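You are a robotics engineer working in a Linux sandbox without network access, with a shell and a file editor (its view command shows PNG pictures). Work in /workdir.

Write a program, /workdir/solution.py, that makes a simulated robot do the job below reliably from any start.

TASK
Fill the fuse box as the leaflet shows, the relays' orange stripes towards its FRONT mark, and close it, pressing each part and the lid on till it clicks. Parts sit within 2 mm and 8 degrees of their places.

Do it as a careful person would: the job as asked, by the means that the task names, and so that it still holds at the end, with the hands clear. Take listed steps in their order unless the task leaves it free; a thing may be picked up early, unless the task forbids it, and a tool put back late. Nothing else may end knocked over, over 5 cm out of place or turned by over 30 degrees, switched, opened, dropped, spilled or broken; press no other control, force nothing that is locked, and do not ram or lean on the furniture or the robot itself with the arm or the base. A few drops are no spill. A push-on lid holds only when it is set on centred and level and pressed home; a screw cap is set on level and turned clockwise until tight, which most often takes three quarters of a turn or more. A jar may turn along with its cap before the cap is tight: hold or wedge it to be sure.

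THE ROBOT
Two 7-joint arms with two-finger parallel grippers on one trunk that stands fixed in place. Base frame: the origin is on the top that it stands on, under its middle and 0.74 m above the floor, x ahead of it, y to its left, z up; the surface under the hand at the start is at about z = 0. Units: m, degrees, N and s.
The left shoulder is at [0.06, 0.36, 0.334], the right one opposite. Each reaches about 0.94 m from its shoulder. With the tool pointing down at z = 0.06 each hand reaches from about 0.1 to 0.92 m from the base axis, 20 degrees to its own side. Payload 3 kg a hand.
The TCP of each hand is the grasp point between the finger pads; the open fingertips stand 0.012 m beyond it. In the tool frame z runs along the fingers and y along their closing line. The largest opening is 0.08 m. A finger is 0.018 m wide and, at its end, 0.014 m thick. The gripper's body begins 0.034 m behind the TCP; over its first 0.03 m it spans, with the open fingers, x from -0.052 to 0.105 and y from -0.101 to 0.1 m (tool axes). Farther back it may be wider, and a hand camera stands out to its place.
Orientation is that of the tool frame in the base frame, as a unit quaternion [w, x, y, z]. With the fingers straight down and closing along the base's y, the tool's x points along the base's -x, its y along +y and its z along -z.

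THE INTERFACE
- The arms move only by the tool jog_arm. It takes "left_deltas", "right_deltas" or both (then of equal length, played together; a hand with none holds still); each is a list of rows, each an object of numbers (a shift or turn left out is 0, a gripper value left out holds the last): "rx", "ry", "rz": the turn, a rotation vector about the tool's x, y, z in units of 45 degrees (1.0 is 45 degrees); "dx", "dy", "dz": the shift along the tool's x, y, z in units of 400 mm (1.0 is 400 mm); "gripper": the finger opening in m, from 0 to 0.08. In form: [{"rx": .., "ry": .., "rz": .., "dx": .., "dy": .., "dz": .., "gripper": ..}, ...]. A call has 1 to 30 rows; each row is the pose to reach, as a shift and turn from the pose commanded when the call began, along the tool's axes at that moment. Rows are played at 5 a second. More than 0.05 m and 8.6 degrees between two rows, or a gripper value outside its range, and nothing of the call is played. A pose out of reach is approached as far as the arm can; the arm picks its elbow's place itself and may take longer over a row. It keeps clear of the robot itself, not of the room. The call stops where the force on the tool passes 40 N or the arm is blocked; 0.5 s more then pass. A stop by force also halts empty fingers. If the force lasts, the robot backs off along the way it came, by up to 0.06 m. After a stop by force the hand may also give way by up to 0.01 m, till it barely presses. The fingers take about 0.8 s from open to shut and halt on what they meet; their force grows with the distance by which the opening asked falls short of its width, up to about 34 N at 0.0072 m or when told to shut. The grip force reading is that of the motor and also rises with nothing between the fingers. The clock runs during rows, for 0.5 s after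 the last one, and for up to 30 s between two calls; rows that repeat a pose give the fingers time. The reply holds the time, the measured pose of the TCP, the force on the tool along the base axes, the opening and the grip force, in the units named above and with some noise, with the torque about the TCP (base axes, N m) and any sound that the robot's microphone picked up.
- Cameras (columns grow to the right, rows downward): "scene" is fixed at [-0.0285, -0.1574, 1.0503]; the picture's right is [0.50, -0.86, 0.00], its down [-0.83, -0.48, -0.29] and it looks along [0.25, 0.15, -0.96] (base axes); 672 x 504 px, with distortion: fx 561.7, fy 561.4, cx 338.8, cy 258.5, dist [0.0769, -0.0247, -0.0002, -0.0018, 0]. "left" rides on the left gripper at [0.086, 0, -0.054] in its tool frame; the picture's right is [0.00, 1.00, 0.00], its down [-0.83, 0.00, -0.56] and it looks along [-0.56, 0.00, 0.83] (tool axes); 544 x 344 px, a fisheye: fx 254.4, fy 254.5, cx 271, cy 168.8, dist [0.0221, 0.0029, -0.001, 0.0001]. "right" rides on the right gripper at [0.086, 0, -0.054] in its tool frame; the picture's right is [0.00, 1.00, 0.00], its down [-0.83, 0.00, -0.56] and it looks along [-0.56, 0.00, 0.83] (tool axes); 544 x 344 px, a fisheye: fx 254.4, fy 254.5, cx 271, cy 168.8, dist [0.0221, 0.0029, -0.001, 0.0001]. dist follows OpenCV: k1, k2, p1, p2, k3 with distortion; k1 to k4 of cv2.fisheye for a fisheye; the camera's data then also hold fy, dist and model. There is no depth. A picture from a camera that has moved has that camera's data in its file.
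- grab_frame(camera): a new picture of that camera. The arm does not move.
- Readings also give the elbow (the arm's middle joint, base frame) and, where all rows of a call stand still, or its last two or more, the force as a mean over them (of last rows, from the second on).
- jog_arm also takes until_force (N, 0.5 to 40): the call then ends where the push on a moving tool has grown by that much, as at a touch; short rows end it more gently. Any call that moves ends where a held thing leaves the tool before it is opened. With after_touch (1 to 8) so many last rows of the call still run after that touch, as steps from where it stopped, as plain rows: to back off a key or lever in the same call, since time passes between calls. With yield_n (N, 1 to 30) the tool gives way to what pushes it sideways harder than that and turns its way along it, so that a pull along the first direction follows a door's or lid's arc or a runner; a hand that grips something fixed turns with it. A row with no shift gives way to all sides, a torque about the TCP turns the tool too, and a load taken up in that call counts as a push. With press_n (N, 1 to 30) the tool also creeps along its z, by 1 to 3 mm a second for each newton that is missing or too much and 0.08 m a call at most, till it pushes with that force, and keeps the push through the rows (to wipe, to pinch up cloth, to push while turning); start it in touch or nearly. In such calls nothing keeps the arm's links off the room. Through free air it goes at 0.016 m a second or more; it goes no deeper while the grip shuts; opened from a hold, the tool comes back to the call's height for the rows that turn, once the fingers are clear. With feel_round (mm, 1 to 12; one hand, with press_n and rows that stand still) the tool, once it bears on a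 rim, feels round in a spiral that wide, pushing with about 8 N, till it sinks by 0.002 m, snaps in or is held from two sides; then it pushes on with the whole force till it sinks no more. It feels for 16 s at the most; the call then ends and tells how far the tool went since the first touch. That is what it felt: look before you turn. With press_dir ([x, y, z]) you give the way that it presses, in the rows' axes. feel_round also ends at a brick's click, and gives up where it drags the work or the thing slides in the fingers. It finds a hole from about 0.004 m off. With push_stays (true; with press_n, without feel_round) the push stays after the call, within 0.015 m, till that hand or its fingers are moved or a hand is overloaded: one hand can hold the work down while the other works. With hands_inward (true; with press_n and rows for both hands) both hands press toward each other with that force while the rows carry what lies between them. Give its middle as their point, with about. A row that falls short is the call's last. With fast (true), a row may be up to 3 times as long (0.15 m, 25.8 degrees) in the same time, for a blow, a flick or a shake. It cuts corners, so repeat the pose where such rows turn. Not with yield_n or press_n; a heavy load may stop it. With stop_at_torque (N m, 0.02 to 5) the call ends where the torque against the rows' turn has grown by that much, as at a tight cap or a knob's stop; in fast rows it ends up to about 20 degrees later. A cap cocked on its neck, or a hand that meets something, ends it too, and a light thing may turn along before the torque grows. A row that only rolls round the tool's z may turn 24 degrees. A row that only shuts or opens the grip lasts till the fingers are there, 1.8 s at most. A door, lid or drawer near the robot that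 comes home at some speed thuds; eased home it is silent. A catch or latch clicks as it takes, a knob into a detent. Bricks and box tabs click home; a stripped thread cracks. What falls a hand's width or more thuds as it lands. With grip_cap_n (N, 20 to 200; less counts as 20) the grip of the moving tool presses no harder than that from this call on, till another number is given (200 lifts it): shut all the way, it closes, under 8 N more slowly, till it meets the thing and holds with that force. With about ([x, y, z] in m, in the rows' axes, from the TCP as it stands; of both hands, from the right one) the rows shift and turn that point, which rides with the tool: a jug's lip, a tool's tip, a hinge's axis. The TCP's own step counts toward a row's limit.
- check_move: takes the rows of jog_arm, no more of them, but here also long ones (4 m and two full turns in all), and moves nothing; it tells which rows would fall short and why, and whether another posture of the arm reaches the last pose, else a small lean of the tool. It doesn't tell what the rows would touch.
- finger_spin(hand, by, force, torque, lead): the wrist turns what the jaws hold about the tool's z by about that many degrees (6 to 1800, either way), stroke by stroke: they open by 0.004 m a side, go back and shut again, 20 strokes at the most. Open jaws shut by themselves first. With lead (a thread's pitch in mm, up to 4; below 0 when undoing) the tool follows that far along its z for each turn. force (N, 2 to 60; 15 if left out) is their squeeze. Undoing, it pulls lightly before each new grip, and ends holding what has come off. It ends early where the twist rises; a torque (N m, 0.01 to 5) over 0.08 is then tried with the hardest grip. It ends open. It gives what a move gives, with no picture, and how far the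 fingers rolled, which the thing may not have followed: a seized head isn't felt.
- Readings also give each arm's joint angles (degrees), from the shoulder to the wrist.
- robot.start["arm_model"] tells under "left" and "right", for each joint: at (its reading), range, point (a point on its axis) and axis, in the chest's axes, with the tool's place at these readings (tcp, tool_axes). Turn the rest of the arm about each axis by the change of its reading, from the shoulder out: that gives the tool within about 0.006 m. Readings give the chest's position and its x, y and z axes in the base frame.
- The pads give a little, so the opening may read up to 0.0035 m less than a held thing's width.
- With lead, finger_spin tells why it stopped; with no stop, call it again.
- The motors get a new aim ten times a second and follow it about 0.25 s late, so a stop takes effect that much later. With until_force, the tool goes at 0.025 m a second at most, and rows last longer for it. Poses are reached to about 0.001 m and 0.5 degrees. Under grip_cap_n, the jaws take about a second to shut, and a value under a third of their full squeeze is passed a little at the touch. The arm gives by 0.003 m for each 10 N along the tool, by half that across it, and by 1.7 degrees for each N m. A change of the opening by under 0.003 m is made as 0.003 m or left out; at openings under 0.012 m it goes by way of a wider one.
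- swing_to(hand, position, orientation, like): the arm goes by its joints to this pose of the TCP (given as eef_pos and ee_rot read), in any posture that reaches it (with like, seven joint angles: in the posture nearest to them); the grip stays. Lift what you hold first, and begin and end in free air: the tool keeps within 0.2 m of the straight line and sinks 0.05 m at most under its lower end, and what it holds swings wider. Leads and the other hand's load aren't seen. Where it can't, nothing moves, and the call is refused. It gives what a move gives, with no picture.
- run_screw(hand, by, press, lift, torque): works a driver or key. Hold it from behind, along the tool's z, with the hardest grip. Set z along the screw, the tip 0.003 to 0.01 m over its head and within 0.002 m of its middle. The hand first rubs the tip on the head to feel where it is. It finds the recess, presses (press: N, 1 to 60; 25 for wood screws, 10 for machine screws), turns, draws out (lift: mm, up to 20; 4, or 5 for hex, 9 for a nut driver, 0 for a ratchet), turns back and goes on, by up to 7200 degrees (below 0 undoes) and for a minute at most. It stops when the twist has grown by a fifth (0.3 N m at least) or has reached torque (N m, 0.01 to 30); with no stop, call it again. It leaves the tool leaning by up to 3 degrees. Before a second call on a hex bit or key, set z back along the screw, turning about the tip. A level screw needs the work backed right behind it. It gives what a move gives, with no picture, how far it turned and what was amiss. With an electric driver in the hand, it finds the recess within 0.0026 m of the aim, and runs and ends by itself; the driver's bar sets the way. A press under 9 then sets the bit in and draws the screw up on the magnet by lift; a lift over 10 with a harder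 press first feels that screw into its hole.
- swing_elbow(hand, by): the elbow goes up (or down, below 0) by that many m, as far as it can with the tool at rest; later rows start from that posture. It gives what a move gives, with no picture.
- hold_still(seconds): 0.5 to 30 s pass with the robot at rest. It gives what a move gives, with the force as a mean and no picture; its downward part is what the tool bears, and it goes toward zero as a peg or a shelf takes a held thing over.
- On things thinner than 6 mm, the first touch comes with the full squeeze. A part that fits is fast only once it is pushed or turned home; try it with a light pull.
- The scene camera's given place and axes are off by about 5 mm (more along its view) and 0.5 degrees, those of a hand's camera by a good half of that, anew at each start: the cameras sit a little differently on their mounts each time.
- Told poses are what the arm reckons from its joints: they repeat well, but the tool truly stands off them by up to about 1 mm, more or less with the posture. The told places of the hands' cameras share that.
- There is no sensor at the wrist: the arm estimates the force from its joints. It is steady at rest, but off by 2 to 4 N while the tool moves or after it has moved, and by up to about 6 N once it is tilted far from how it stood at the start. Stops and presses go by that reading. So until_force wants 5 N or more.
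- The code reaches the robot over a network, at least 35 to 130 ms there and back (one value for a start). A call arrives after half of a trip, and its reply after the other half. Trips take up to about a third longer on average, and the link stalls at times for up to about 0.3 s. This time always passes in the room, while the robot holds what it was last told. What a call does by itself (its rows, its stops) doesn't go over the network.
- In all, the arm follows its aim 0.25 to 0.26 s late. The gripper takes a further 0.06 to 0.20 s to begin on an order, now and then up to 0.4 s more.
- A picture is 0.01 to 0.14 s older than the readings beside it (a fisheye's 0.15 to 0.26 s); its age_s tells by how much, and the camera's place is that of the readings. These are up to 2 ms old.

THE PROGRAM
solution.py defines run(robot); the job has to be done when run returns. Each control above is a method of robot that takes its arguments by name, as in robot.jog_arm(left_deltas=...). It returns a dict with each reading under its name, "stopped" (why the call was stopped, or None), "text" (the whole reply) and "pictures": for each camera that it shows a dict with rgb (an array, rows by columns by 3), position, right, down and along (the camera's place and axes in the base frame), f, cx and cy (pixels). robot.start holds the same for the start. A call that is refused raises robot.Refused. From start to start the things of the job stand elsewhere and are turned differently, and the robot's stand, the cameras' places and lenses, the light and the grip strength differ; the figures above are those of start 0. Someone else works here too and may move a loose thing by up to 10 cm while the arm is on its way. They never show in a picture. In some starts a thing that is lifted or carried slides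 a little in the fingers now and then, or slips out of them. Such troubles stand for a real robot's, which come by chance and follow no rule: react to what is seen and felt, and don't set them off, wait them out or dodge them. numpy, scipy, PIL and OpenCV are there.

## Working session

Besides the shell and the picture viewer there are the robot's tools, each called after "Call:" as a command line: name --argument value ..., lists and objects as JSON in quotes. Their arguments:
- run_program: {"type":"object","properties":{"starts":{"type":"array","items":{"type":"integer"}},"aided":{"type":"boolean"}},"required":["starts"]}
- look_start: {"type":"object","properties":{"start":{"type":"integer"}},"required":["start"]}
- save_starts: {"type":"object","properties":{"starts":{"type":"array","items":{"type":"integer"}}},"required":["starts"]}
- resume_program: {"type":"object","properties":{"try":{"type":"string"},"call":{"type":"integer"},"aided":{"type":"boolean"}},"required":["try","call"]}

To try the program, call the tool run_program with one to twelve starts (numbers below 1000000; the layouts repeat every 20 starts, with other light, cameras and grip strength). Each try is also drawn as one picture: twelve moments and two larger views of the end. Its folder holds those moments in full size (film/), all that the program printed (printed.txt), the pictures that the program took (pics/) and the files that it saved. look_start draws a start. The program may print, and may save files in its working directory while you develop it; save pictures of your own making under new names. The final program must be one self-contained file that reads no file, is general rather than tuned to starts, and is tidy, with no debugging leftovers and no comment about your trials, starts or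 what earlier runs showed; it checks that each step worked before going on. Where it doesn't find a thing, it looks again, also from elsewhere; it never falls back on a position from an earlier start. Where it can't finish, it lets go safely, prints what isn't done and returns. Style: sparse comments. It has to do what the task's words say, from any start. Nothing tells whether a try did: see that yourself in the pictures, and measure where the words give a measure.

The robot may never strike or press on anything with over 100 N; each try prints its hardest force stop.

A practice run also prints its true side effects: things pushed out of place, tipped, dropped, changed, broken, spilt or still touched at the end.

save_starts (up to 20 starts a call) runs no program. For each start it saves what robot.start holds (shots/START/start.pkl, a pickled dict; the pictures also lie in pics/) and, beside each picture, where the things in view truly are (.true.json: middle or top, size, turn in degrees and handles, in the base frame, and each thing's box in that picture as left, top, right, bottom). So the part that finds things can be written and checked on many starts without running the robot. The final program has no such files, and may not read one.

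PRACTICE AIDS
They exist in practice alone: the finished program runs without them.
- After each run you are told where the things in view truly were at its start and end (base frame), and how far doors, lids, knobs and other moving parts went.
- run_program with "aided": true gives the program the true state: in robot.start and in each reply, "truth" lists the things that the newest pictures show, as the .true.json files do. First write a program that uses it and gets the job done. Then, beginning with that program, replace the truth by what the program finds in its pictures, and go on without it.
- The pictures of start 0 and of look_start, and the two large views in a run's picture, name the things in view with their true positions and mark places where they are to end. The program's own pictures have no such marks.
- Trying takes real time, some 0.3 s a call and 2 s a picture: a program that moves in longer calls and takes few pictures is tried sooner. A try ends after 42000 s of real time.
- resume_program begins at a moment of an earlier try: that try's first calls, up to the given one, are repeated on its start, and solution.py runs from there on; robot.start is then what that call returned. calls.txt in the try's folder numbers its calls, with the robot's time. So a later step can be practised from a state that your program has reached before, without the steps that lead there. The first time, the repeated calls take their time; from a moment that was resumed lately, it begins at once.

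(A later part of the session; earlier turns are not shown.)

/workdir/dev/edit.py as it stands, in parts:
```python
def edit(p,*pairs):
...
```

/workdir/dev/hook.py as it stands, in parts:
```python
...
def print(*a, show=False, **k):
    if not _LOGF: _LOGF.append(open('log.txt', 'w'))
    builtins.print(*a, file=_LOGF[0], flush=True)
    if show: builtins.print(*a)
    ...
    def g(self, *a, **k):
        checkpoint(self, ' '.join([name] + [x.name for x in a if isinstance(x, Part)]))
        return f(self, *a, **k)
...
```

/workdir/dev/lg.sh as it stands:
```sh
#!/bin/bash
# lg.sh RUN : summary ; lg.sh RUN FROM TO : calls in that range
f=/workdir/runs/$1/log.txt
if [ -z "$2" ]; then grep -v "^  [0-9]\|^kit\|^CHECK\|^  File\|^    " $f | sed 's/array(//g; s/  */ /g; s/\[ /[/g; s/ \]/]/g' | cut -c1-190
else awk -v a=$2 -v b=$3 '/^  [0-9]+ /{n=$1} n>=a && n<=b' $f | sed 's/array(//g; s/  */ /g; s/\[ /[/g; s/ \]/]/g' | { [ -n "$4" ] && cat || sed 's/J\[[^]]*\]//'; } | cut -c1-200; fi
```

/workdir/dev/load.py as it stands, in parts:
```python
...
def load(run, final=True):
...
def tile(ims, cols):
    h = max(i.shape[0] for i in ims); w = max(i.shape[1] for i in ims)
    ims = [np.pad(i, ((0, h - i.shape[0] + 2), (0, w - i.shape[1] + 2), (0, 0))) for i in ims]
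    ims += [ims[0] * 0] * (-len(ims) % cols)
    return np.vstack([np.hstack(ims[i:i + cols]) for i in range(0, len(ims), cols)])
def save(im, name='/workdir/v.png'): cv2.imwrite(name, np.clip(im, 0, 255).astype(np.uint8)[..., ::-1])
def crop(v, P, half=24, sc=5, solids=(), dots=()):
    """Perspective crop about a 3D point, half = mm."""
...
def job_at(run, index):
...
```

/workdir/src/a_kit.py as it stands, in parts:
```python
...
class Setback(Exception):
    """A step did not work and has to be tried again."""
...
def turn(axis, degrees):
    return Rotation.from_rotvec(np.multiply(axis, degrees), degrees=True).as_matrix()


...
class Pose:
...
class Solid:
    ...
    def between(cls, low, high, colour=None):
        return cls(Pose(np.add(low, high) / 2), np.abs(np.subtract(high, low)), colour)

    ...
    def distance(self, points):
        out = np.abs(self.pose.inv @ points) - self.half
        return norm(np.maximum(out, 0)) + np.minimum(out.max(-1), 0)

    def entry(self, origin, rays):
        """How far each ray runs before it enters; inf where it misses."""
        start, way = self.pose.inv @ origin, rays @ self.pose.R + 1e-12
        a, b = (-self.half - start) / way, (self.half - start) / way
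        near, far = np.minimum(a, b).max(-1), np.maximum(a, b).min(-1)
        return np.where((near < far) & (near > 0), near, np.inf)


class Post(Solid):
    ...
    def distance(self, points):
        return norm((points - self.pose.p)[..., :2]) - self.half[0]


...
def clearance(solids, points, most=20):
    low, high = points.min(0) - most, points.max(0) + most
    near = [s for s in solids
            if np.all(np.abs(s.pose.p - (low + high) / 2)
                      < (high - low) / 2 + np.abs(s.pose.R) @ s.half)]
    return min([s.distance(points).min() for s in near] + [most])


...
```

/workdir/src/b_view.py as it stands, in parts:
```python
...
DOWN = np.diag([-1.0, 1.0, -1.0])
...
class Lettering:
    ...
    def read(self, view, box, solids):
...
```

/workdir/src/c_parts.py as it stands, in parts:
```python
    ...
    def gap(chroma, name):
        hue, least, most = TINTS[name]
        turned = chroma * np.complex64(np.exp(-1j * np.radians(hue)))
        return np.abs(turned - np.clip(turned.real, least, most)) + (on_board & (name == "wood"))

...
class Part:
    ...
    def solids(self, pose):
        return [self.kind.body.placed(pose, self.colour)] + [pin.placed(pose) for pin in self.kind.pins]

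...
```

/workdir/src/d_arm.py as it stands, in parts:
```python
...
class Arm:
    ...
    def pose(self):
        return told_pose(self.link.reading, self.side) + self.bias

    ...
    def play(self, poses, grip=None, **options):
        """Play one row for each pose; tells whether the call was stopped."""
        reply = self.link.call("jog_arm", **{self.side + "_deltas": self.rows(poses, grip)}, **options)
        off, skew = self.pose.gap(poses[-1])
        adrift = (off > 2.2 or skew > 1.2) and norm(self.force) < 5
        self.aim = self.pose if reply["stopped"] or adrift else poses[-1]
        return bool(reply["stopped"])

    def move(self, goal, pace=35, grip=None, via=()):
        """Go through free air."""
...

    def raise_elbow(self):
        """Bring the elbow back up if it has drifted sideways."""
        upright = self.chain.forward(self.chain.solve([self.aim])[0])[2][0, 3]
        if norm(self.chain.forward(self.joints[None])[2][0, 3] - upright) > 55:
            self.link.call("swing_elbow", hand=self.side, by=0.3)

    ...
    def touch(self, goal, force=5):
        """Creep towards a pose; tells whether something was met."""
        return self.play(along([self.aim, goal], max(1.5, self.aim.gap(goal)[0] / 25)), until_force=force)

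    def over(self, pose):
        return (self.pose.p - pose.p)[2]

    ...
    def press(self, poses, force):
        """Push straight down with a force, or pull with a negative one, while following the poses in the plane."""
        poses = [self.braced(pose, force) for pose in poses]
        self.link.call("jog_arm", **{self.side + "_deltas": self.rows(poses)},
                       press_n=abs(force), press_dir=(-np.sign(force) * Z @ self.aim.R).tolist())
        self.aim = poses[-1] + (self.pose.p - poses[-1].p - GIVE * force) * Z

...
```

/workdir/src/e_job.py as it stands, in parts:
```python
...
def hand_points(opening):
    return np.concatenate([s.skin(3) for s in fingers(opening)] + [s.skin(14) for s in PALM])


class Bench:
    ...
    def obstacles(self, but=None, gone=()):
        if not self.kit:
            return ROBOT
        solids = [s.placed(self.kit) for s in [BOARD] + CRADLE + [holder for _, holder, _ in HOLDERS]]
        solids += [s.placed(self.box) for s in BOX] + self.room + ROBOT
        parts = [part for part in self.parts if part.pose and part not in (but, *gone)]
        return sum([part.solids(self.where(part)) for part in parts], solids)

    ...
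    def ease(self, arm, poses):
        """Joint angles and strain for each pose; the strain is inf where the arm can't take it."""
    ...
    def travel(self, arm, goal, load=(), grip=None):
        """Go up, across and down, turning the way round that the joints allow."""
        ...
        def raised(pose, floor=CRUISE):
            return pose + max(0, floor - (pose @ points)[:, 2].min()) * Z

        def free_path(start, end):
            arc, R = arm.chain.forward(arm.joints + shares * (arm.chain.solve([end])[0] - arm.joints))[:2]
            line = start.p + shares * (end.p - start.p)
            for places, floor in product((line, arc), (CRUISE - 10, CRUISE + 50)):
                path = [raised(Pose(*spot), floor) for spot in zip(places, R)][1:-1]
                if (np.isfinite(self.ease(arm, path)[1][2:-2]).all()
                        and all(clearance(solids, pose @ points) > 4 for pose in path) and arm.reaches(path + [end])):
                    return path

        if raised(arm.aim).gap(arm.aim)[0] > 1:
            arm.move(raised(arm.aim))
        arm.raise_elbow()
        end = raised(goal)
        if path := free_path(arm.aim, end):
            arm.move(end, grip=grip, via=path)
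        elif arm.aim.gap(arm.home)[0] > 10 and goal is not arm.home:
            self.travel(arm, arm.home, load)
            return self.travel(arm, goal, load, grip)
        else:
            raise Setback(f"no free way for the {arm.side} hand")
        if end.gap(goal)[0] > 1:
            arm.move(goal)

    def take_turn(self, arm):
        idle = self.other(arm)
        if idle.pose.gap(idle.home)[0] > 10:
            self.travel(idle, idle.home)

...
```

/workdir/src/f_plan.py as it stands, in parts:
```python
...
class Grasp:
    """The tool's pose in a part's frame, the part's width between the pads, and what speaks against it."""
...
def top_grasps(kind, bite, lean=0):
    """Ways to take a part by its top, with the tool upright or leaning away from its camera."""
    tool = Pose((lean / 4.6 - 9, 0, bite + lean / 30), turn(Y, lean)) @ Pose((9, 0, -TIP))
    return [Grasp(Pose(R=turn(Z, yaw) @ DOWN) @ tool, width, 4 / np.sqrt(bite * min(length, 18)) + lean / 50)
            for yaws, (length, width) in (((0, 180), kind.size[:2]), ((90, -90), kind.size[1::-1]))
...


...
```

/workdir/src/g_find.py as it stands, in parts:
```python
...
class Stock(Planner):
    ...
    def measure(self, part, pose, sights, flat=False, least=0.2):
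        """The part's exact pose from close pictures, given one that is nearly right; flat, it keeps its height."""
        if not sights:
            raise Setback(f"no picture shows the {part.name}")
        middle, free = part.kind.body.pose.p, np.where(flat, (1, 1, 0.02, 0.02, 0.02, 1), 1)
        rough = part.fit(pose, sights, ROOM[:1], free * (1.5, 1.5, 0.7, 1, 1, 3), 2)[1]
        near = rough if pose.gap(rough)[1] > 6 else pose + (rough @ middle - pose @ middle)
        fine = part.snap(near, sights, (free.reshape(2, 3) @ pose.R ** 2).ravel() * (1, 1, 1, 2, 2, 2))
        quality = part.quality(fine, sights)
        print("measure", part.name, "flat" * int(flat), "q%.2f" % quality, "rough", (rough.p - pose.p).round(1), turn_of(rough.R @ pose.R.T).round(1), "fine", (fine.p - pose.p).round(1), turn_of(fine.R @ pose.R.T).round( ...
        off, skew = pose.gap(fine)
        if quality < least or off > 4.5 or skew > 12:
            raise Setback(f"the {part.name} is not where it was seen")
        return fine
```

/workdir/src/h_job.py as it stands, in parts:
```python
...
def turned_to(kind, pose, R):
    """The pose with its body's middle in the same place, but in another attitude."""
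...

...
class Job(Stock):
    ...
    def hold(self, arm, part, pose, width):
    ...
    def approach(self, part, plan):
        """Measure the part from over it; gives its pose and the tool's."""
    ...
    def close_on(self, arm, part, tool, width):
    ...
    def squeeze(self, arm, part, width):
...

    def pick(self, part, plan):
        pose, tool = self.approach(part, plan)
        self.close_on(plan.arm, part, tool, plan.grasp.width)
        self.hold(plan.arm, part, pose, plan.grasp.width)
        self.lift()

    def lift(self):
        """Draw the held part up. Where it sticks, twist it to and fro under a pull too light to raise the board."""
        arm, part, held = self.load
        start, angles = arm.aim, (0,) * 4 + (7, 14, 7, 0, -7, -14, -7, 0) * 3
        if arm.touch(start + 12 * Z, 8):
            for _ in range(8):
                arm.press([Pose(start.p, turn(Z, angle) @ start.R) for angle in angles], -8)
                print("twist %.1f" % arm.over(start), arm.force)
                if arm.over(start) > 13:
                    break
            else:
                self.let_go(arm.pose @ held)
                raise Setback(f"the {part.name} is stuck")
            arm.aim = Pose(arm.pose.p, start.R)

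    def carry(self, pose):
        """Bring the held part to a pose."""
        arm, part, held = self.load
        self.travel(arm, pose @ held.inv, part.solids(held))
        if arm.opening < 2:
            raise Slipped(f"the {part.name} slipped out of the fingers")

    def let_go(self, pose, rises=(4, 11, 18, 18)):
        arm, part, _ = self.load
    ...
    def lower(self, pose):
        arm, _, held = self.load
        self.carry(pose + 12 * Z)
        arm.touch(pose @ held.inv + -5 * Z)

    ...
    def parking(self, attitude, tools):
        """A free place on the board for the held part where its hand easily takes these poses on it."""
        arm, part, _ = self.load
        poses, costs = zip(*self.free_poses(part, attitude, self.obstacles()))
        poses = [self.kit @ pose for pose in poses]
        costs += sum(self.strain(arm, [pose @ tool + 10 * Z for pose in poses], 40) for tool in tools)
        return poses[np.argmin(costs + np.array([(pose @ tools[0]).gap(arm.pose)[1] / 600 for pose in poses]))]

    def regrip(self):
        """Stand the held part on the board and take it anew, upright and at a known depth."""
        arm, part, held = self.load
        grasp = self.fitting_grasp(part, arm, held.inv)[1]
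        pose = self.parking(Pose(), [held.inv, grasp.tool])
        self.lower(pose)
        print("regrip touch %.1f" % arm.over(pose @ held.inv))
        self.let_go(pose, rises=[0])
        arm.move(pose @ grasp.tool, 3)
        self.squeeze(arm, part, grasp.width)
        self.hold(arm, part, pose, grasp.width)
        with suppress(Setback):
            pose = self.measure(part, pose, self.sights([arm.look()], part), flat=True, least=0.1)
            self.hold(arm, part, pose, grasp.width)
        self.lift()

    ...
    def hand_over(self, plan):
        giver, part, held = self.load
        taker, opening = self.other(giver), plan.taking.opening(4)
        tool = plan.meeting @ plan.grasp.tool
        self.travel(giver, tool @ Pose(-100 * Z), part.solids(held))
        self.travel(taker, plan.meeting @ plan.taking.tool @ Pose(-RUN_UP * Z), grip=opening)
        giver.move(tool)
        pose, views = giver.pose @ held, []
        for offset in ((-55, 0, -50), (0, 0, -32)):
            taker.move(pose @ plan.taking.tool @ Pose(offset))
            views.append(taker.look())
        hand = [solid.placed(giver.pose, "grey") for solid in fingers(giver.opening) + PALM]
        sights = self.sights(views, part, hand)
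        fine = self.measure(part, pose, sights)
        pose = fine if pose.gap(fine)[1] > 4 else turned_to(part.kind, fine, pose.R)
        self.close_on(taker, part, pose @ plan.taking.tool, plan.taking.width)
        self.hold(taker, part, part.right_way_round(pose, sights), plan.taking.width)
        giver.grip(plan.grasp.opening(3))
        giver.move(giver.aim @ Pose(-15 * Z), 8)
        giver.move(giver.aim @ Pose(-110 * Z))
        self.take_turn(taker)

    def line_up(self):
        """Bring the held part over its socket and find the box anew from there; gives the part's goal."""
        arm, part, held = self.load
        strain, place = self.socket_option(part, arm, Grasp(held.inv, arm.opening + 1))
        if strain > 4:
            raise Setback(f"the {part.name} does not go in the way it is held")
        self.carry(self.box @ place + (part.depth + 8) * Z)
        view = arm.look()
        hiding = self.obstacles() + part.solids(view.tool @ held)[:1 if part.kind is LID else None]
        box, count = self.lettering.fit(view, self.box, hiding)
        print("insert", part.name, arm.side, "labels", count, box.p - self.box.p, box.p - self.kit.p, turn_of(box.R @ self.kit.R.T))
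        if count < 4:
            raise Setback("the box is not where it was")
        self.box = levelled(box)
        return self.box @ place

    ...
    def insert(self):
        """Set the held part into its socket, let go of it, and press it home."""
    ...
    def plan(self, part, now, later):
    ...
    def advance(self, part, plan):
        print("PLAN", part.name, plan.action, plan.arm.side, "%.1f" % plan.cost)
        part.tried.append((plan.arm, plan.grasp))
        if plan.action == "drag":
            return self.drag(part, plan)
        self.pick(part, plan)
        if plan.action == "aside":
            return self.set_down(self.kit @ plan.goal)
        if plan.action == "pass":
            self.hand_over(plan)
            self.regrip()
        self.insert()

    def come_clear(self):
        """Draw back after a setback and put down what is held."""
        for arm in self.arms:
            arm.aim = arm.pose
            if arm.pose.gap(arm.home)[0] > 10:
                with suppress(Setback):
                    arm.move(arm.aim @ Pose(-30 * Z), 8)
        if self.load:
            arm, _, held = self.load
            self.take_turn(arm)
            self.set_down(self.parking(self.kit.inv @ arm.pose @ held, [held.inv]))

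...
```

Call:
run_program --starts '[342,328,303]' --aided true

```text
start 342: the program ran to its end; ended at 1072 s after 597 calls; force stops 10, the hardest at 82 N; side effects: none; picture: runs/030_start342/film.png
truly, at the start (base frame, m): black cube relay middle [0.247, 0.275, 0.031], turned -90.0 degrees; grey cube relay middle [0.317, 0.275, 0.031], turned -90.0 degrees; black cube relay middle [0.177, 0.275, 0.031], turned -90.0 degrees; blue micro relay middle [0.317, 0.208, 0.031], turned -90.0 degrees; white micro relay middle [0.177, 0.208, 0.031], turned -90.0 degrees; blue micro relay middle [0.247, 0.208, 0.031], turned -90.0 degrees; green cartridge fuse middle [0.382, -0.142, 0.023], turned -90.0 degrees; pink cartridge fuse middle [0.313, -0.109, 0.018], turned -3.0 degrees; yellow cartridge fuse middle [0.382, -0.188, 0.023], turned -90.0 degrees; blue cartridge fuse middle [0.332, -0.21, 0.023], turned -90.0 degrees; red cartridge fuse middle [0.332, -0.165, 0.023], turned -90.0 degrees; red blade fuse middle [0.271, -0.132, 0.015], turned 136.0 degrees; orange blade fuse middle [0.252, -0.22, 0.023], turned -90.0 degrees; red blade fuse middle [0.177, -0.22, 0.023], turned -90.0 degrees; green blade fuse middle [0.252, -0.112, 0.023], turned -90.0 degrees; blue blade fuse middle [0.252, -0.184, 0.023], turned -90.0 degrees
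truly, at the end (base frame, m): black cube relay middle [0.247, 0.126, 0.045], turned -90.0 degrees; grey cube relay middle [0.247, 0.082, 0.045], turned -90.0 degrees; black cube relay middle [0.247, 0.038, 0.045], turned -90.0 degrees; blue micro relay middle [0.247, 0.002, 0.045], turned -90.0 degrees; white micro relay middle [0.247, -0.026, 0.045], turned -90.0 degrees; blue micro relay middle [0.247, -0.054, 0.045], turned -90.0 degrees; green cartridge fuse middle [0.206, 0.126, 0.052], turned -90.0 degrees; pink cartridge fuse middle [0.206, 0.083, 0.052], turned 90.0 degrees; yellow cartridge fuse middle [0.206, 0.04, 0.052], turned -90.0 degrees; blue cartridge fuse middle [0.206, -0.003, 0.052], turned -90.0 degrees; red cartridge fuse middle [0.206, -0.047, 0.052], turned -90.0 degrees; red blade fuse middle [0.286, -0.132, 0.015], turned 174.0 degrees; blue blade fuse middle [0.177, -0.184, 0.023], turned -90.0 degrees; orange blade fuse middle [0.252, -0.22, 0.023], turned -90.0 degrees; yellow blade fuse middle [0.177, -0.112, 0.023], turned -90.0 degrees; red blade fuse middle [0.401, 0.265, 0.015], turned -8.0 degrees
SETBACK no free way for the right hand
SETBACK the red blade fuse does not go in the way it is held
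SETBACK the red blade fuse is not where it was seen
SETBACK the left hand was stopped on its way
SETBACK the left hand was stopped on its way
SETBACK the left hand was stopped on its way
SETBACK the left hand was stopped on its way
SETBACK the left hand was stopped on its way
SETBACK the left hand was stopped on its way
SETBACK the left hand was stopped on its way
SETBACK the left hand was stopped on its way
Stopped: the red blade fuse could not be fitted (the left hand was stopped on its way). Not fitted: red blade fuse, blue blade fuse, orange blade fuse, yellow blade fuse, red blade fuse, green blade fuse, brown blade fuse, blue blade fuse, black lid
real 1617 cpu 124 views 80

start 328: the program ran to its end; ended at 1085 s after 622 calls; force stops 7, the hardest at 89 N; side effects: none; picture: runs/030_start328/film.png
truly, at the start (base frame, m): black cube relay middle [0.297, 0.225, 0.031], turned -90.0 degrees; grey cube relay middle [0.367, 0.225, 0.031], turned -90.0 degrees; black cube relay middle [0.227, 0.225, 0.031], turned -90.0 degrees; blue micro relay middle [0.367, 0.158, 0.031], turned -90.0 degrees; white micro relay middle [0.227, 0.158, 0.031], turned -90.0 degrees; blue micro relay middle [0.297, 0.158, 0.031], turned -90.0 degrees; green cartridge fuse middle [0.432, -0.192, 0.023], turned -90.0 degrees; pink cartridge fuse middle [0.382, -0.17, 0.023], turned -90.0 degrees; yellow cartridge fuse middle [0.432, -0.238, 0.023], turned -90.0 degrees; blue cartridge fuse middle [0.382, -0.26, 0.023], turned -90.0 degrees; red cartridge fuse middle [0.382, -0.215, 0.023], turned -90.0 degrees; red blade fuse middle [0.302, -0.198, 0.023], turned -90.0 degrees; blue blade fuse middle [0.239, -0.253, 0.015], turned -8.0 degrees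; orange blade fuse middle [0.302, -0.27, 0.023], turned -90.0 degrees; yellow blade fuse middle [0.227, -0.162, 0.023], turned -90.0 degrees; red blade fuse middle [0.227, -0.27, 0.023], turned -90.0 degrees
truly, at the end (base frame, m): black cube relay middle [0.297, 0.077, 0.045], turned -90.0 degrees; grey cube relay middle [0.297, 0.033, 0.045], turned -90.0 degrees; black cube relay middle [0.297, -0.011, 0.045], turned -90.0 degrees; blue micro relay middle [0.297, -0.103, 0.045], turned -90.0 degrees; white micro relay middle [0.297, -0.075, 0.045], turned -89.0 degrees; blue micro relay middle [0.297, -0.047, 0.045], turned -90.0 degrees; green cartridge fuse middle [0.256, 0.077, 0.052], turned -90.0 degrees; pink cartridge fuse middle [0.256, 0.034, 0.052], turned -90.0 degrees; yellow cartridge fuse middle [0.256, -0.009, 0.052], turned -90.0 degrees; blue cartridge fuse middle [0.256, -0.052, 0.052], turned -90.0 degrees; red cartridge fuse middle [0.256, -0.095, 0.052], turned -90.0 degrees; red blade fuse middle [0.218, 0.085, 0.049], turned -90.0 degrees; blue blade fuse middle [0.24, -0.251, 0.015], turned -9.0 degrees; orange blade fuse middle [0.303, -0.269, 0.023], turned -90.0 degrees; yellow blade fuse middle [0.228, -0.161, 0.023], turned -90.0 degrees; red blade fuse middle [0.228, -0.269, 0.023], turned -90.0 degrees
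SETBACK the blue blade fuse is not where it was seen
SETBACK a part slipped out of the fingers
SETBACK a part slipped out of the fingers
SETBACK the fingers did not close on the blue blade fuse
SETBACK the blue blade fuse is not where it was seen
SETBACK the left hand was stopped on its way
SETBACK the left hand was stopped on its way
SETBACK the left hand was stopped on its way
SETBACK the left hand was stopped on its way
SETBACK the left hand was stopped on its way
Stopped: the blue blade fuse could not be fitted (the left hand was stopped on its way). Not fitted: blue blade fuse, orange blade fuse, yellow blade fuse, red blade fuse, green blade fuse, brown blade fuse, blue blade fuse, black lid
real 1751 cpu 88 views 91

start 303: the program ran to its end; ended at 2096 s after 1118 calls; force stops 1, the hardest at 40 N; side effects: none; picture: runs/030_start303/film.png
truly, at the start (base frame, m): black cube relay middle [0.297, 0.225, 0.031], turned -90.0 degrees; grey cube relay middle [0.367, 0.225, 0.031], turned -90.0 degrees; black cube relay middle [0.227, 0.225, 0.031], turned -90.0 degrees; blue micro relay middle [0.382, 0.188, 0.02], turned 119.0 degrees; white micro relay middle [0.227, 0.158, 0.031], turned -90.0 degrees; blue micro relay middle [0.277, 0.186, 0.02], turned -153.0 degrees; green cartridge fuse middle [0.432, -0.192, 0.023], turned -90.0 degrees; pink cartridge fuse middle [0.382, -0.17, 0.023], turned -90.0 degrees; yellow cartridge fuse middle [0.432, -0.238, 0.023], turned -90.0 degrees; blue cartridge fuse middle [0.382, -0.26, 0.023], turned -90.0 degrees; red cartridge fuse middle [0.382, -0.215, 0.023], turned -90.0 degrees; red blade fuse middle [0.302, -0.198, 0.023], turned -90.0 degrees; blue blade fuse middle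 [0.227, -0.234, 0.023], turned -90.0 degrees; orange blade fuse middle [0.302, -0.27, 0.023], turned -90.0 degrees; yellow blade fuse middle [0.224, -0.145, 0.015], turned 153.0 degrees; red blade fuse middle [0.227, -0.27, 0.023], turned -90.0 degrees
truly, at the end (base frame, m): black cube relay middle [0.298, -0.012, 0.045], turned -90.0 degrees; grey cube relay middle [0.298, 0.032, 0.045], turned -90.0 degrees; black cube relay middle [0.298, 0.076, 0.045], turned -90.0 degrees; blue micro relay middle [0.298, -0.104, 0.045], turned -90.0 degrees; white micro relay middle [0.298, -0.076, 0.045], turned -90.0 degrees; blue micro relay middle [0.298, -0.048, 0.045], turned -90.0 degrees; green cartridge fuse middle [0.257, 0.076, 0.052], turned -90.0 degrees; pink cartridge fuse middle [0.257, 0.033, 0.052], turned -90.0 degrees; yellow cartridge fuse middle [0.257, -0.01, 0.052], turned -90.0 degrees; blue cartridge fuse middle [0.257, -0.053, 0.052], turned -90.0 degrees; red cartridge fuse middle [0.257, -0.097, 0.052], turned -90.0 degrees; red blade fuse middle [0.219, 0.084, 0.049], turned -90.0 degrees; blue blade fuse middle [0.219, -0.105, 0.049], turned -90.0 degrees; orange blade fuse middle [0.219, 0.03, 0.049], turned -90.0 degrees; yellow blade fuse middle [0.219, 0.003, 0.049], turned -90.0 degrees; red blade fuse middle [0.219, -0.024, 0.049], turned -90.0 degrees
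SETBACK the blue micro relay is not where it was seen
SETBACK the fingers did not close on the yellow blade fuse
SETBACK the fingers did not close on the yellow blade fuse
SETBACK the blue blade fuse does not find its socket
real 3579 cpu 299 views 138
```

```bash
cd /workdir && python dev/brief.py 030_start342 | cut -c1-170 | sed -n '14,24p'; python dev/brief.py 030_start328 | cut -c1-190 | sed -n '14,26p'; for r in 342 328; do grep "passed its limit\|blocked" runs/030_start$r/log.txt | head -3 | sed 's/  */ /g; s/stopped in//; s/the force on the tool passed its//' | cut -c1-175; done
```

```text
404 766s yello cartr fit right 1.0 q0.57 L22 o6.9 p1.8* f0.1 t0.0* e0.0 HOME 
430 804s blue cartr fit left 1.0 q0.47 L22 o6.8 p3.5 f3.7 t-0.1* e-0.1 HOME 
459 852s red cartr fit left 1.0 q0.52 L20 o6.1 p-0.1* f-0.1 t-0.3* e-0.3 HOME 
484 888s red blade fit left 2.6 q0.50 
   !495 the red blade fuse does not go in the way it is held q-0.03 find[1782] ( ([164.97, 144.08, 14.5 ]), ([-0.5 , -0.87, -0. ]), ([-0.87, 0.5 ,  
523 958s red blade pass left 3.6 q0.76 q0.17 
   !544 the red blade fuse is not where it was seen 
   !553 the left hand was stopped on its way 
   !559 the left hand was stopped on its way 
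   !564 the left hand was stopped on its way 
   !569 the left hand was stopped on its way 
397 632s blue blade fit left 1.2 q-0.19 
   !404 the blue blade fuse is not where it was seen q-0.04 find[1253] ( ([ 57.88, -228.39, 34.24]), ([-0.03, 0.04, 1. ]), ([-0.71, 0.7 , - 
422 673s blue blade fit left 1.2 q0.71 
   !436 a part slipped out of the fingers q0.78 find[1278] ( ([ 60.42, -229.34, 35.49]), ([ 0.05, -0.04, 1. ]), ([-0.71, 0.7 ,  
454 745s blue blade fit right 1.6 q0.70 
   !470 a part slipped out of the fingers q0.77 find[1339] ( ([ 59.02, -227.6 , 25.42]), ([ 0.11, 0. , -0.99]), ([-0.7 , 0.71,  
492 827s blue blade pass left 2.0 q0.60 q0.77 RG-3.4 
   !535 the fingers did not close on the blue blade fuse q0.77 find[1104] ( ([173.15, 234.6 , 12. ]), ([-0., -0., -1.]), ([ 0.51, 0.86, -0. ]) 
557 967s blue blade pass left 1.9 q0.67 q0.45 
   !581 the blue blade fuse is not where it was seen 
   !589 the left hand was stopped on its way 
   !594 the left hand was stopped on its way 
   !599 the left hand was stopped on its way 
 89 175s r jog25 p[ 419.9 -175.6 332.7] r[4.6 3. 1. ] F[-1 1 -2] w79.9 J[ 66 -31 -38 144 -15 63 38]  row 18 (right hand): the arm was blocked (forearm on something outside); t
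 320 629s r jog6 p[247.5 -54.8 75.6] r[ 0.3 -0.4 90.5] F[-1 2 0] w6.3 J[ 54 5 4 163 -1 11 -31]  row 3 (right hand):  limit at 40 N (the readings are from after the ['heard: sn
 553 1014s l jog9 p[410.3 283.8 109. ] r[-86.3 -56.7 -86.1] F[ 1 -2 7] w17.8 J[ 11 40 -27 127 60 113 -176]  row 6 (left hand):  limit at 82 N (the readings are from after the 
 132 232s r jog6 p[296.6 31.7 75.6] r[ 0.1 -0.1 90.1] F[0 1 1] w0.0 J[ 55 15 3 145 -2 19 -30]  row 3 (right hand):  limit at 40 N (the readings are from after the ['heard: sna
 589 1040s l jog9 p[462.4 238.6 109. ] r[-84. -58.5 -84.1] F[1 1 1] w3.7 J[ -32 40 21 125 52 89 -159]  row 6 (left hand):  limit at 89 N (the readings are from after the 
 594 1046s l jog9 p[459.8 238. 109.4] r[-83.9 -58.6 -84.1] F[-1 3 -4] w3.7 J[ -32 40 22 125 52 89 -159]  row 6 (left hand):  limit at 73 N (the readings are from after the 
```

```bash
cd /workdir && dev/lg.sh 030_start328 578 590 | cut -c1-135; dev/lg.sh 030_start328 432 437 | cut -c1-100; grep "^twist" runs/030_start328/log.txt; dev/lg.sh 030_start342 86 90 J| cut -c1-130;  dev/lg.sh 030_start342 491 495 J| cut -c1-130
```

```text
 578 1021s l jog7 p[456.6 18.4 359.8] r[-86.6 -49.7 -76.6] F[-2 3 -6] w3.7  
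 579 1023s r jog7 p[420.5 -51.6 304.8] r[80.3 67.3 -90.2] F[0 1 -3] w13.4  
 580 view 89
 581 1025s r jog6 p[435.6 -37.9 359.1] r[80.3 67.3 -90.2] F[0 1 -2] w13.4  
 582 view 90
measure blue blade fuse q0.45 rough [-2. 0.5 0.3] [-0.1 -1.7 -20.1] fine [0.3 0.4 0.] [0.5 -0.2 -18.7]
SETBACK the blue blade fuse is not where it was seen
 583 1028s r jog5 p[425.6 -66.6 358.8] r[80.2 67.5 -90.3] F[1 3 -2] w13.4  
 584 1030s l jog5 p[467.4 46.9 359.8] r[-86.6 -49.7 -76.6] F[-2 2 -4] w3.7  
 586 1035s r jog25 p[534.4 -359.8 429.2] r[-0.1 0.3 -0.3] F[0 1 0] w13.4  
 588 1038s l jog12 p[461.4 238. 181.5] r[-83.8 -58.5 -83.8] F[0 4 -5] w3.7  
 589 1040s l jog9 p[462.4 238.6 109.] r[-84. -58.5 -84.1] F[1 1 1] w3.7  stopped in row 6 (left hand): the force on the tool passed its
SETBACK the left hand was stopped on its way
 590 1042s l jog5 p[472.4 267.1 109.3] r[-84. -58.6 -84.] F[-2 2 -2] w3.7  
 432 692s l jog2 p[314.4 -238.3 42.5] r[-1.1 -2.7 -44.6] F[-3 0 -1] w3.7  
held [0.39 -0. 7.49] [-0.02 0. 180.]
 433 693s l jog9 p[314.4 -238.3 42.5] r[-1.1 -2.7 -44.6] F[-2 0 -2] w3.7  stopped in row 4 (left han
 434 700s l jog28 p[314.3 -237.1 44.1] r[-1.4 -2.5 -44.2] F[0 0 -10] w3.7  
twist 2.2 [0.3 0.3 -9.5]
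 435 706s l jog28 p[314.3 -236.7 45.] r[-1.6 -2.7 -44.3] F[-2 3 -9] w3.7  
twist 3.1 [-1.8 2.6 -8.8]
 436 712s l jog28 p[314.6 -237.2 47.1] r[-1.5 -2.8 -44.3] F[0 1 -9] w3.7  
twist 5.2 [-0.1 1.4 -8.9]
 REFUSED a part slipped out of the fingers
SETBACK a part slipped out of the fingers
twist 2.2 [ 0.3  0.3 -9.5]
twist 3.1 [-1.8  2.6 -8.8]
twist 5.2 [-0.1  1.4 -8.9]
twist 2.2 [-1.1 -1.1 -7.5]
twist 4.5 [ 0.  -0.5 -8.6]
twist 27.6 [-0.3  1.7 -4. ]
 86 170s r jog13 p[246.5 239.1 119.1] r[-0.1 0. 0.1] F[-1 0 -1] w79.9 J[92 32 -21 110 16 42 62] 
 87 view 18
 89 175s r jog25 p[419.9 -175.6 332.7] r[4.6 3. 1.] F[-1 1 -2] w79.9 J[66 -31 -38 144 -15 63 38] stopped in row 18 (right hand): t
 90 176s r swi0 p[419.8 -175.3 333.4] r[4.7 2.9 0.9] F[0 1 -3] w79.9 J[43 -26 -17 144 -2 61 28] 
 491 view 70
measure red blade fuse flat q0.50 rough [-1.3 0.7 -0.] [0. -0. 0.] fine [-0.9 0.7 -0.] [0. 0. -0.2]
 492 900s l jog2 p[186. -220.5 53.3] r[0.1 30. -0.2] F[0 0 1] w12.9 J[53 40 20 108 21 47 53] 
 493 902s l jog11 p[177.6 -221. 39.9] r[0.1 30. -0.2] F[-1 0 2] w12.9 J[53 42 20 108 21 45 53] 
 494 904s l jog2 p[177.6 -220.9 39.7] r[0.1 30. -0.2] F[-2 2 2] w4.3 J[53 42 20 108 21 45 53] 
held [-3.24 -0. 7.25] [-0. -30.02 -0.]
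 495 906s l jog9 p[177.6 -220.8 51.8] r[0.1 30. -0.2] F[0 0 0] w4.3 J[53 40 20 108 21 46 54] 
CHECK 31 insert call 495
SETBACK the red blade fuse does not go in the way it is held
```

```bash
cd /workdir && cat > dev/t3.py <<'EOF'
exec(open('/workdir/dev/load.py').read())
j = job_at('030_start342', 31); arm, part, held = j.load; solids = j.obstacles(but=part)
nominal = min(top_grasps(part.kind, part.kind.bite, 30), key=lambda g: g.tool.gap(held.inv)[1])
for tool in (held.inv, nominal.tool):
    for place in part.places:
        T = j.box @ place @ tool; pts = T @ hand_points(12); d = [s.distance(pts).min() for s in solids]; k = np.argmin(d)
        print(tool.p, j.ease(arm, [T])[1], '%.2f' % d[k], j.box.inv @ solids[k].pose.p, (T.inv @ pts[solids[k].distance(pts).argmin()]))
L, vs = load('030_start342'); S = L['states']
i = [k for k, s in enumerate(S) if s['tag'] == 'hand_over'][-1]; views = [v for v in vs if v.entry['call'] > S[i]['call']][:2]
j = job_at('030_start342', i); giver, part, held = j.load
import re
line = [l for l in open('/workdir/runs/030_start342/log.txt') if l.startswith('measure')][-1]; print(line)
P = views[1].tool @ (0, 0, 42)
save(tile([crop(v, P, 26, 7) for v in views], 2))
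EOF
python dev/t3.py
```

```text
[0.82 0.   7.9 ] [0.35] 0.23 [ 0.    0.   46.75] [ -9.  -20.   12.9]
[0.82 0.   7.9 ] [inf] -16.29 [-161.26  -40.23  450.  ] [ -33.    101.   -126.75]
[1.13 0.   8.67] [0.35] 1.00 [ 0.    0.   46.75] [ -9.  -20.   12.9]
[1.13 0.   8.67] [inf] -16.29 [-161.26  -40.23  450.  ] [ -33.    101.   -126.75]
measure red blade fuse  q0.17 rough [ 0.1  0.8 -0. ] [-0.5 -1.  -0.7] fine [-0.4  0.6 -0.4] [-1.7 -2.7  0.1]
```

View /workdir/v.png

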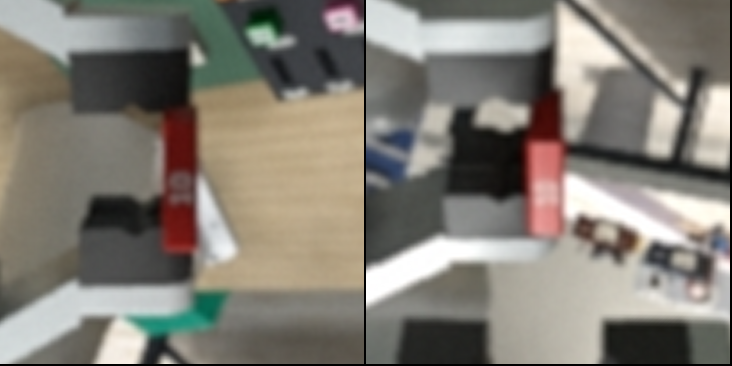

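```bash
cd /workdir && cat > dev/e1.py <<'EOF'
import sys; sys.path.insert(0, '/workdir/dev')
from edit import edit
edit('src/d_arm.py', ('def raise_elbow(self):', 'def raise_elbow(self, slack=55):'), ('- upright) > 55:', '- upright) > slack:'))
edit('src/e_job.py',
 ('''        if raised(arm.aim).gap(arm.aim)[0] > 1:''', '''        if clearance(solids, goal @ points) < 0:
            raise Setback(f"no room for the {arm.side} hand")
        if raised(arm.aim).gap(arm.aim)[0] > 1:'''),
 (('        if path := free_path(arm.aim, end):', '    def take_turn'), '''        path = free_path(arm.aim, end)
        if not path and (goal is arm.home or arm.aim.gap(arm.home)[0] < 10):
            raise Setback(f"no free way for the {arm.side} hand")
        if not path:
            self.travel(arm, arm.home, load)
            return self.travel(arm, goal, load, grip)
        # On the way home the elbow comes to lean back, and must not do so sideways.
        while goal is arm.home and arm.aim.gap(end)[0] > 280 and len(path) > 5:
            arm.move(path[4], via=path[:4])
            arm.raise_elbow(slack=25)
            path = path[5:]
        arm.move(end, grip=grip, via=path)
        if end.gap(goal)[0] > 1:
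            arm.move(goal, 22)

'''))
edit('src/g_find.py', ('or skew > 12:', 'or skew > (12 if flat else 25):'))
edit('src/h_job.py',
 (('    def pick(self', '    def carry'), '''    def pick(self, part, plan):
        """Take the part up; tells whether it had to be worked loose."""
        pose, tool = self.approach(part, plan)
        self.close_on(plan.arm, part, tool, plan.grasp.width)
        self.hold(plan.arm, part, pose, plan.grasp.width)
        stuck = plan.arm.touch(tool + 12 * Z, 8)
        if stuck:
            self.work_loose(tool, plan.grasp.width)
        return stuck

    def work_loose(self, tool, width):
        """Twist the held part to and fro under a pull too light to raise the board, taking it anew in between."""
        arm, part, held = self.load
        twists = [Pose(tool.p, turn(Z, angle) @ tool.R) for angle in (0,) * 4 + (7, 14, 7, 0, -7, -14, -7, 0) * 3]
        for _ in range(8):
            arm.press(twists, -8)
            print("twist %.1f" % arm.over(tool), arm.force)
            if arm.over(tool) > 12:
                arm.aim = Pose(arm.pose.p, tool.R)
                return
            arm.play([Pose(arm.pose.p, tool.R)] * 3, [None] + [width + 8] * 2)
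            self.load, part.pose = None, self.kit.inv @ tool @ held
            arm.move(tool, 3)
            self.squeeze(arm, part, width)
            self.hold(arm, part, tool @ held, width)
        self.let_go(tool @ held)
        raise Setback(f"the {part.name} is stuck")

'''),
 ('''        self.lift()

    def drag''', '''        arm.move(arm.aim + 18 * Z, 6)

    def drag'''),
 ('arm.touch(pose @ held.inv + -5 * Z)', 'arm.touch(pose @ held.inv + -9 * Z)'),
 ('''        return poses[np.argmin(costs''', '''        if np.isinf(costs).all():
            raise Setback(f"no place to put the {part.name} down")
        return poses[np.argmin(costs'''),
 ('''        fine = self.measure(part, pose, sights)
        pose = fine if pose.gap(fine)[1] > 4 else turned_to(part.kind, fine, pose.R)
''', '''        with suppress(Setback):
            fine = self.measure(part, pose, sights, least=0)
            pose = fine if pose.gap(fine)[1] > 4 else turned_to(part.kind, fine, pose.R)
'''),
 ('Grasp(held.inv, arm.opening + 1))', 'Grasp(held.inv + 2 * Z, arm.opening + 1))'),
 ('''        self.pick(part, plan)
''', '''        loosened = self.pick(part, plan)
'''),
 ('''            self.hand_over(plan)
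            self.regrip()
''', '''            self.hand_over(plan)
        if plan.action == "pass" or loosened:
            self.regrip()
'''),
 ('self.parking(self.kit.inv @ arm.pose @ held, [held.inv])', 'self.parking(Pose(R=DOWN) @ held, [held.inv])'))
EOF
python dev/e1.py && python dev/brief.py 030_start303 | cut -c1-200 | grep -v "fit .* HOME"
```

```text
030_start303 find[5472, 4041] ( ([ 33.97, 207.83, 19.5 ]), ([ 0.75, 0.66, -0. ]), ([ 0.66, - find[4041] ( ([141.42, 190.23, 19.5 ]), ([ 0.89, -0.46, -0. ]), ([ 0.46, 0.89,  find[1899] ( ([ -22.09, -13
170 327s blue micro aside right 4.1 q0.93 
187 386s blue micro pass right 1.7 q0.76 q0.61 RG-0.9 q0.74 L26 o11.1 o9.2 p5.0 f4.3 t-0.1* e-0.1 HOME 
276 550s blue micro aside right 3.6 q0.93 
293 609s blue micro pass right 1.7 q0.73 q0.03 
   !315 the blue micro relay is not where it was seen q0.81 
345 705s blue micro pass left 1.8 q0.69 q0.28 RG-0.4 q0.75 L24 o7.4 p3.5 f2.6 t-0.3* e-0.3 HOME 
625 1181s yello blade aside left 6.8 q0.86 
643 1224s yello blade pass right 3.6 q0.82 q0.61 RG-0.1 
   !685 the fingers did not close on the yellow blade fuse q0.65 find[1928] ( ([176.36, 161.92, 14.5 ]), ([-0.5 , 0.87, -0. ]), ([0.87, 0.5 , 0. 
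708 1343s yello blade aside right 5.9 q0.85 
   !722 the fingers did not close on the yellow blade fuse q0.84 
744 1415s yello blade aside left 5.9 q0.90 
762 1460s yello blade pass left 3.6 q0.81 q0.54 RG2.0 q0.51 L15 o6.6 p4.1 f3.6 t-0.1* e-0.1 HOME 
912 1720s blue blade fit left 1.0 q0.69 L18 o8.5 o8.6 o8.2 o7.5 o8.3 o11.2 o12.2 RG1.4 q0.60 L17 o9.5 o9.8 o10.4 o9.7 o9.4 o10.3 o10.2 
   !981 the blue blade fuse does not find its socket q-0.39 find[1785] ( ([175.46, 139.29, 14.5 ]), ([ 0., -1., -0.]), ([ 1., 0., -0.]))  
1010 1893s blue blade aside right 6.5 q0.83 
1030 1939s blue blade pass right 4.1 q0.81 q0.58 RG1.6 q0.57 L12 o6.8 p3.7 f3.8 t0.1* e0.1 HOME 
real 3579 cpu 299 views 138
```

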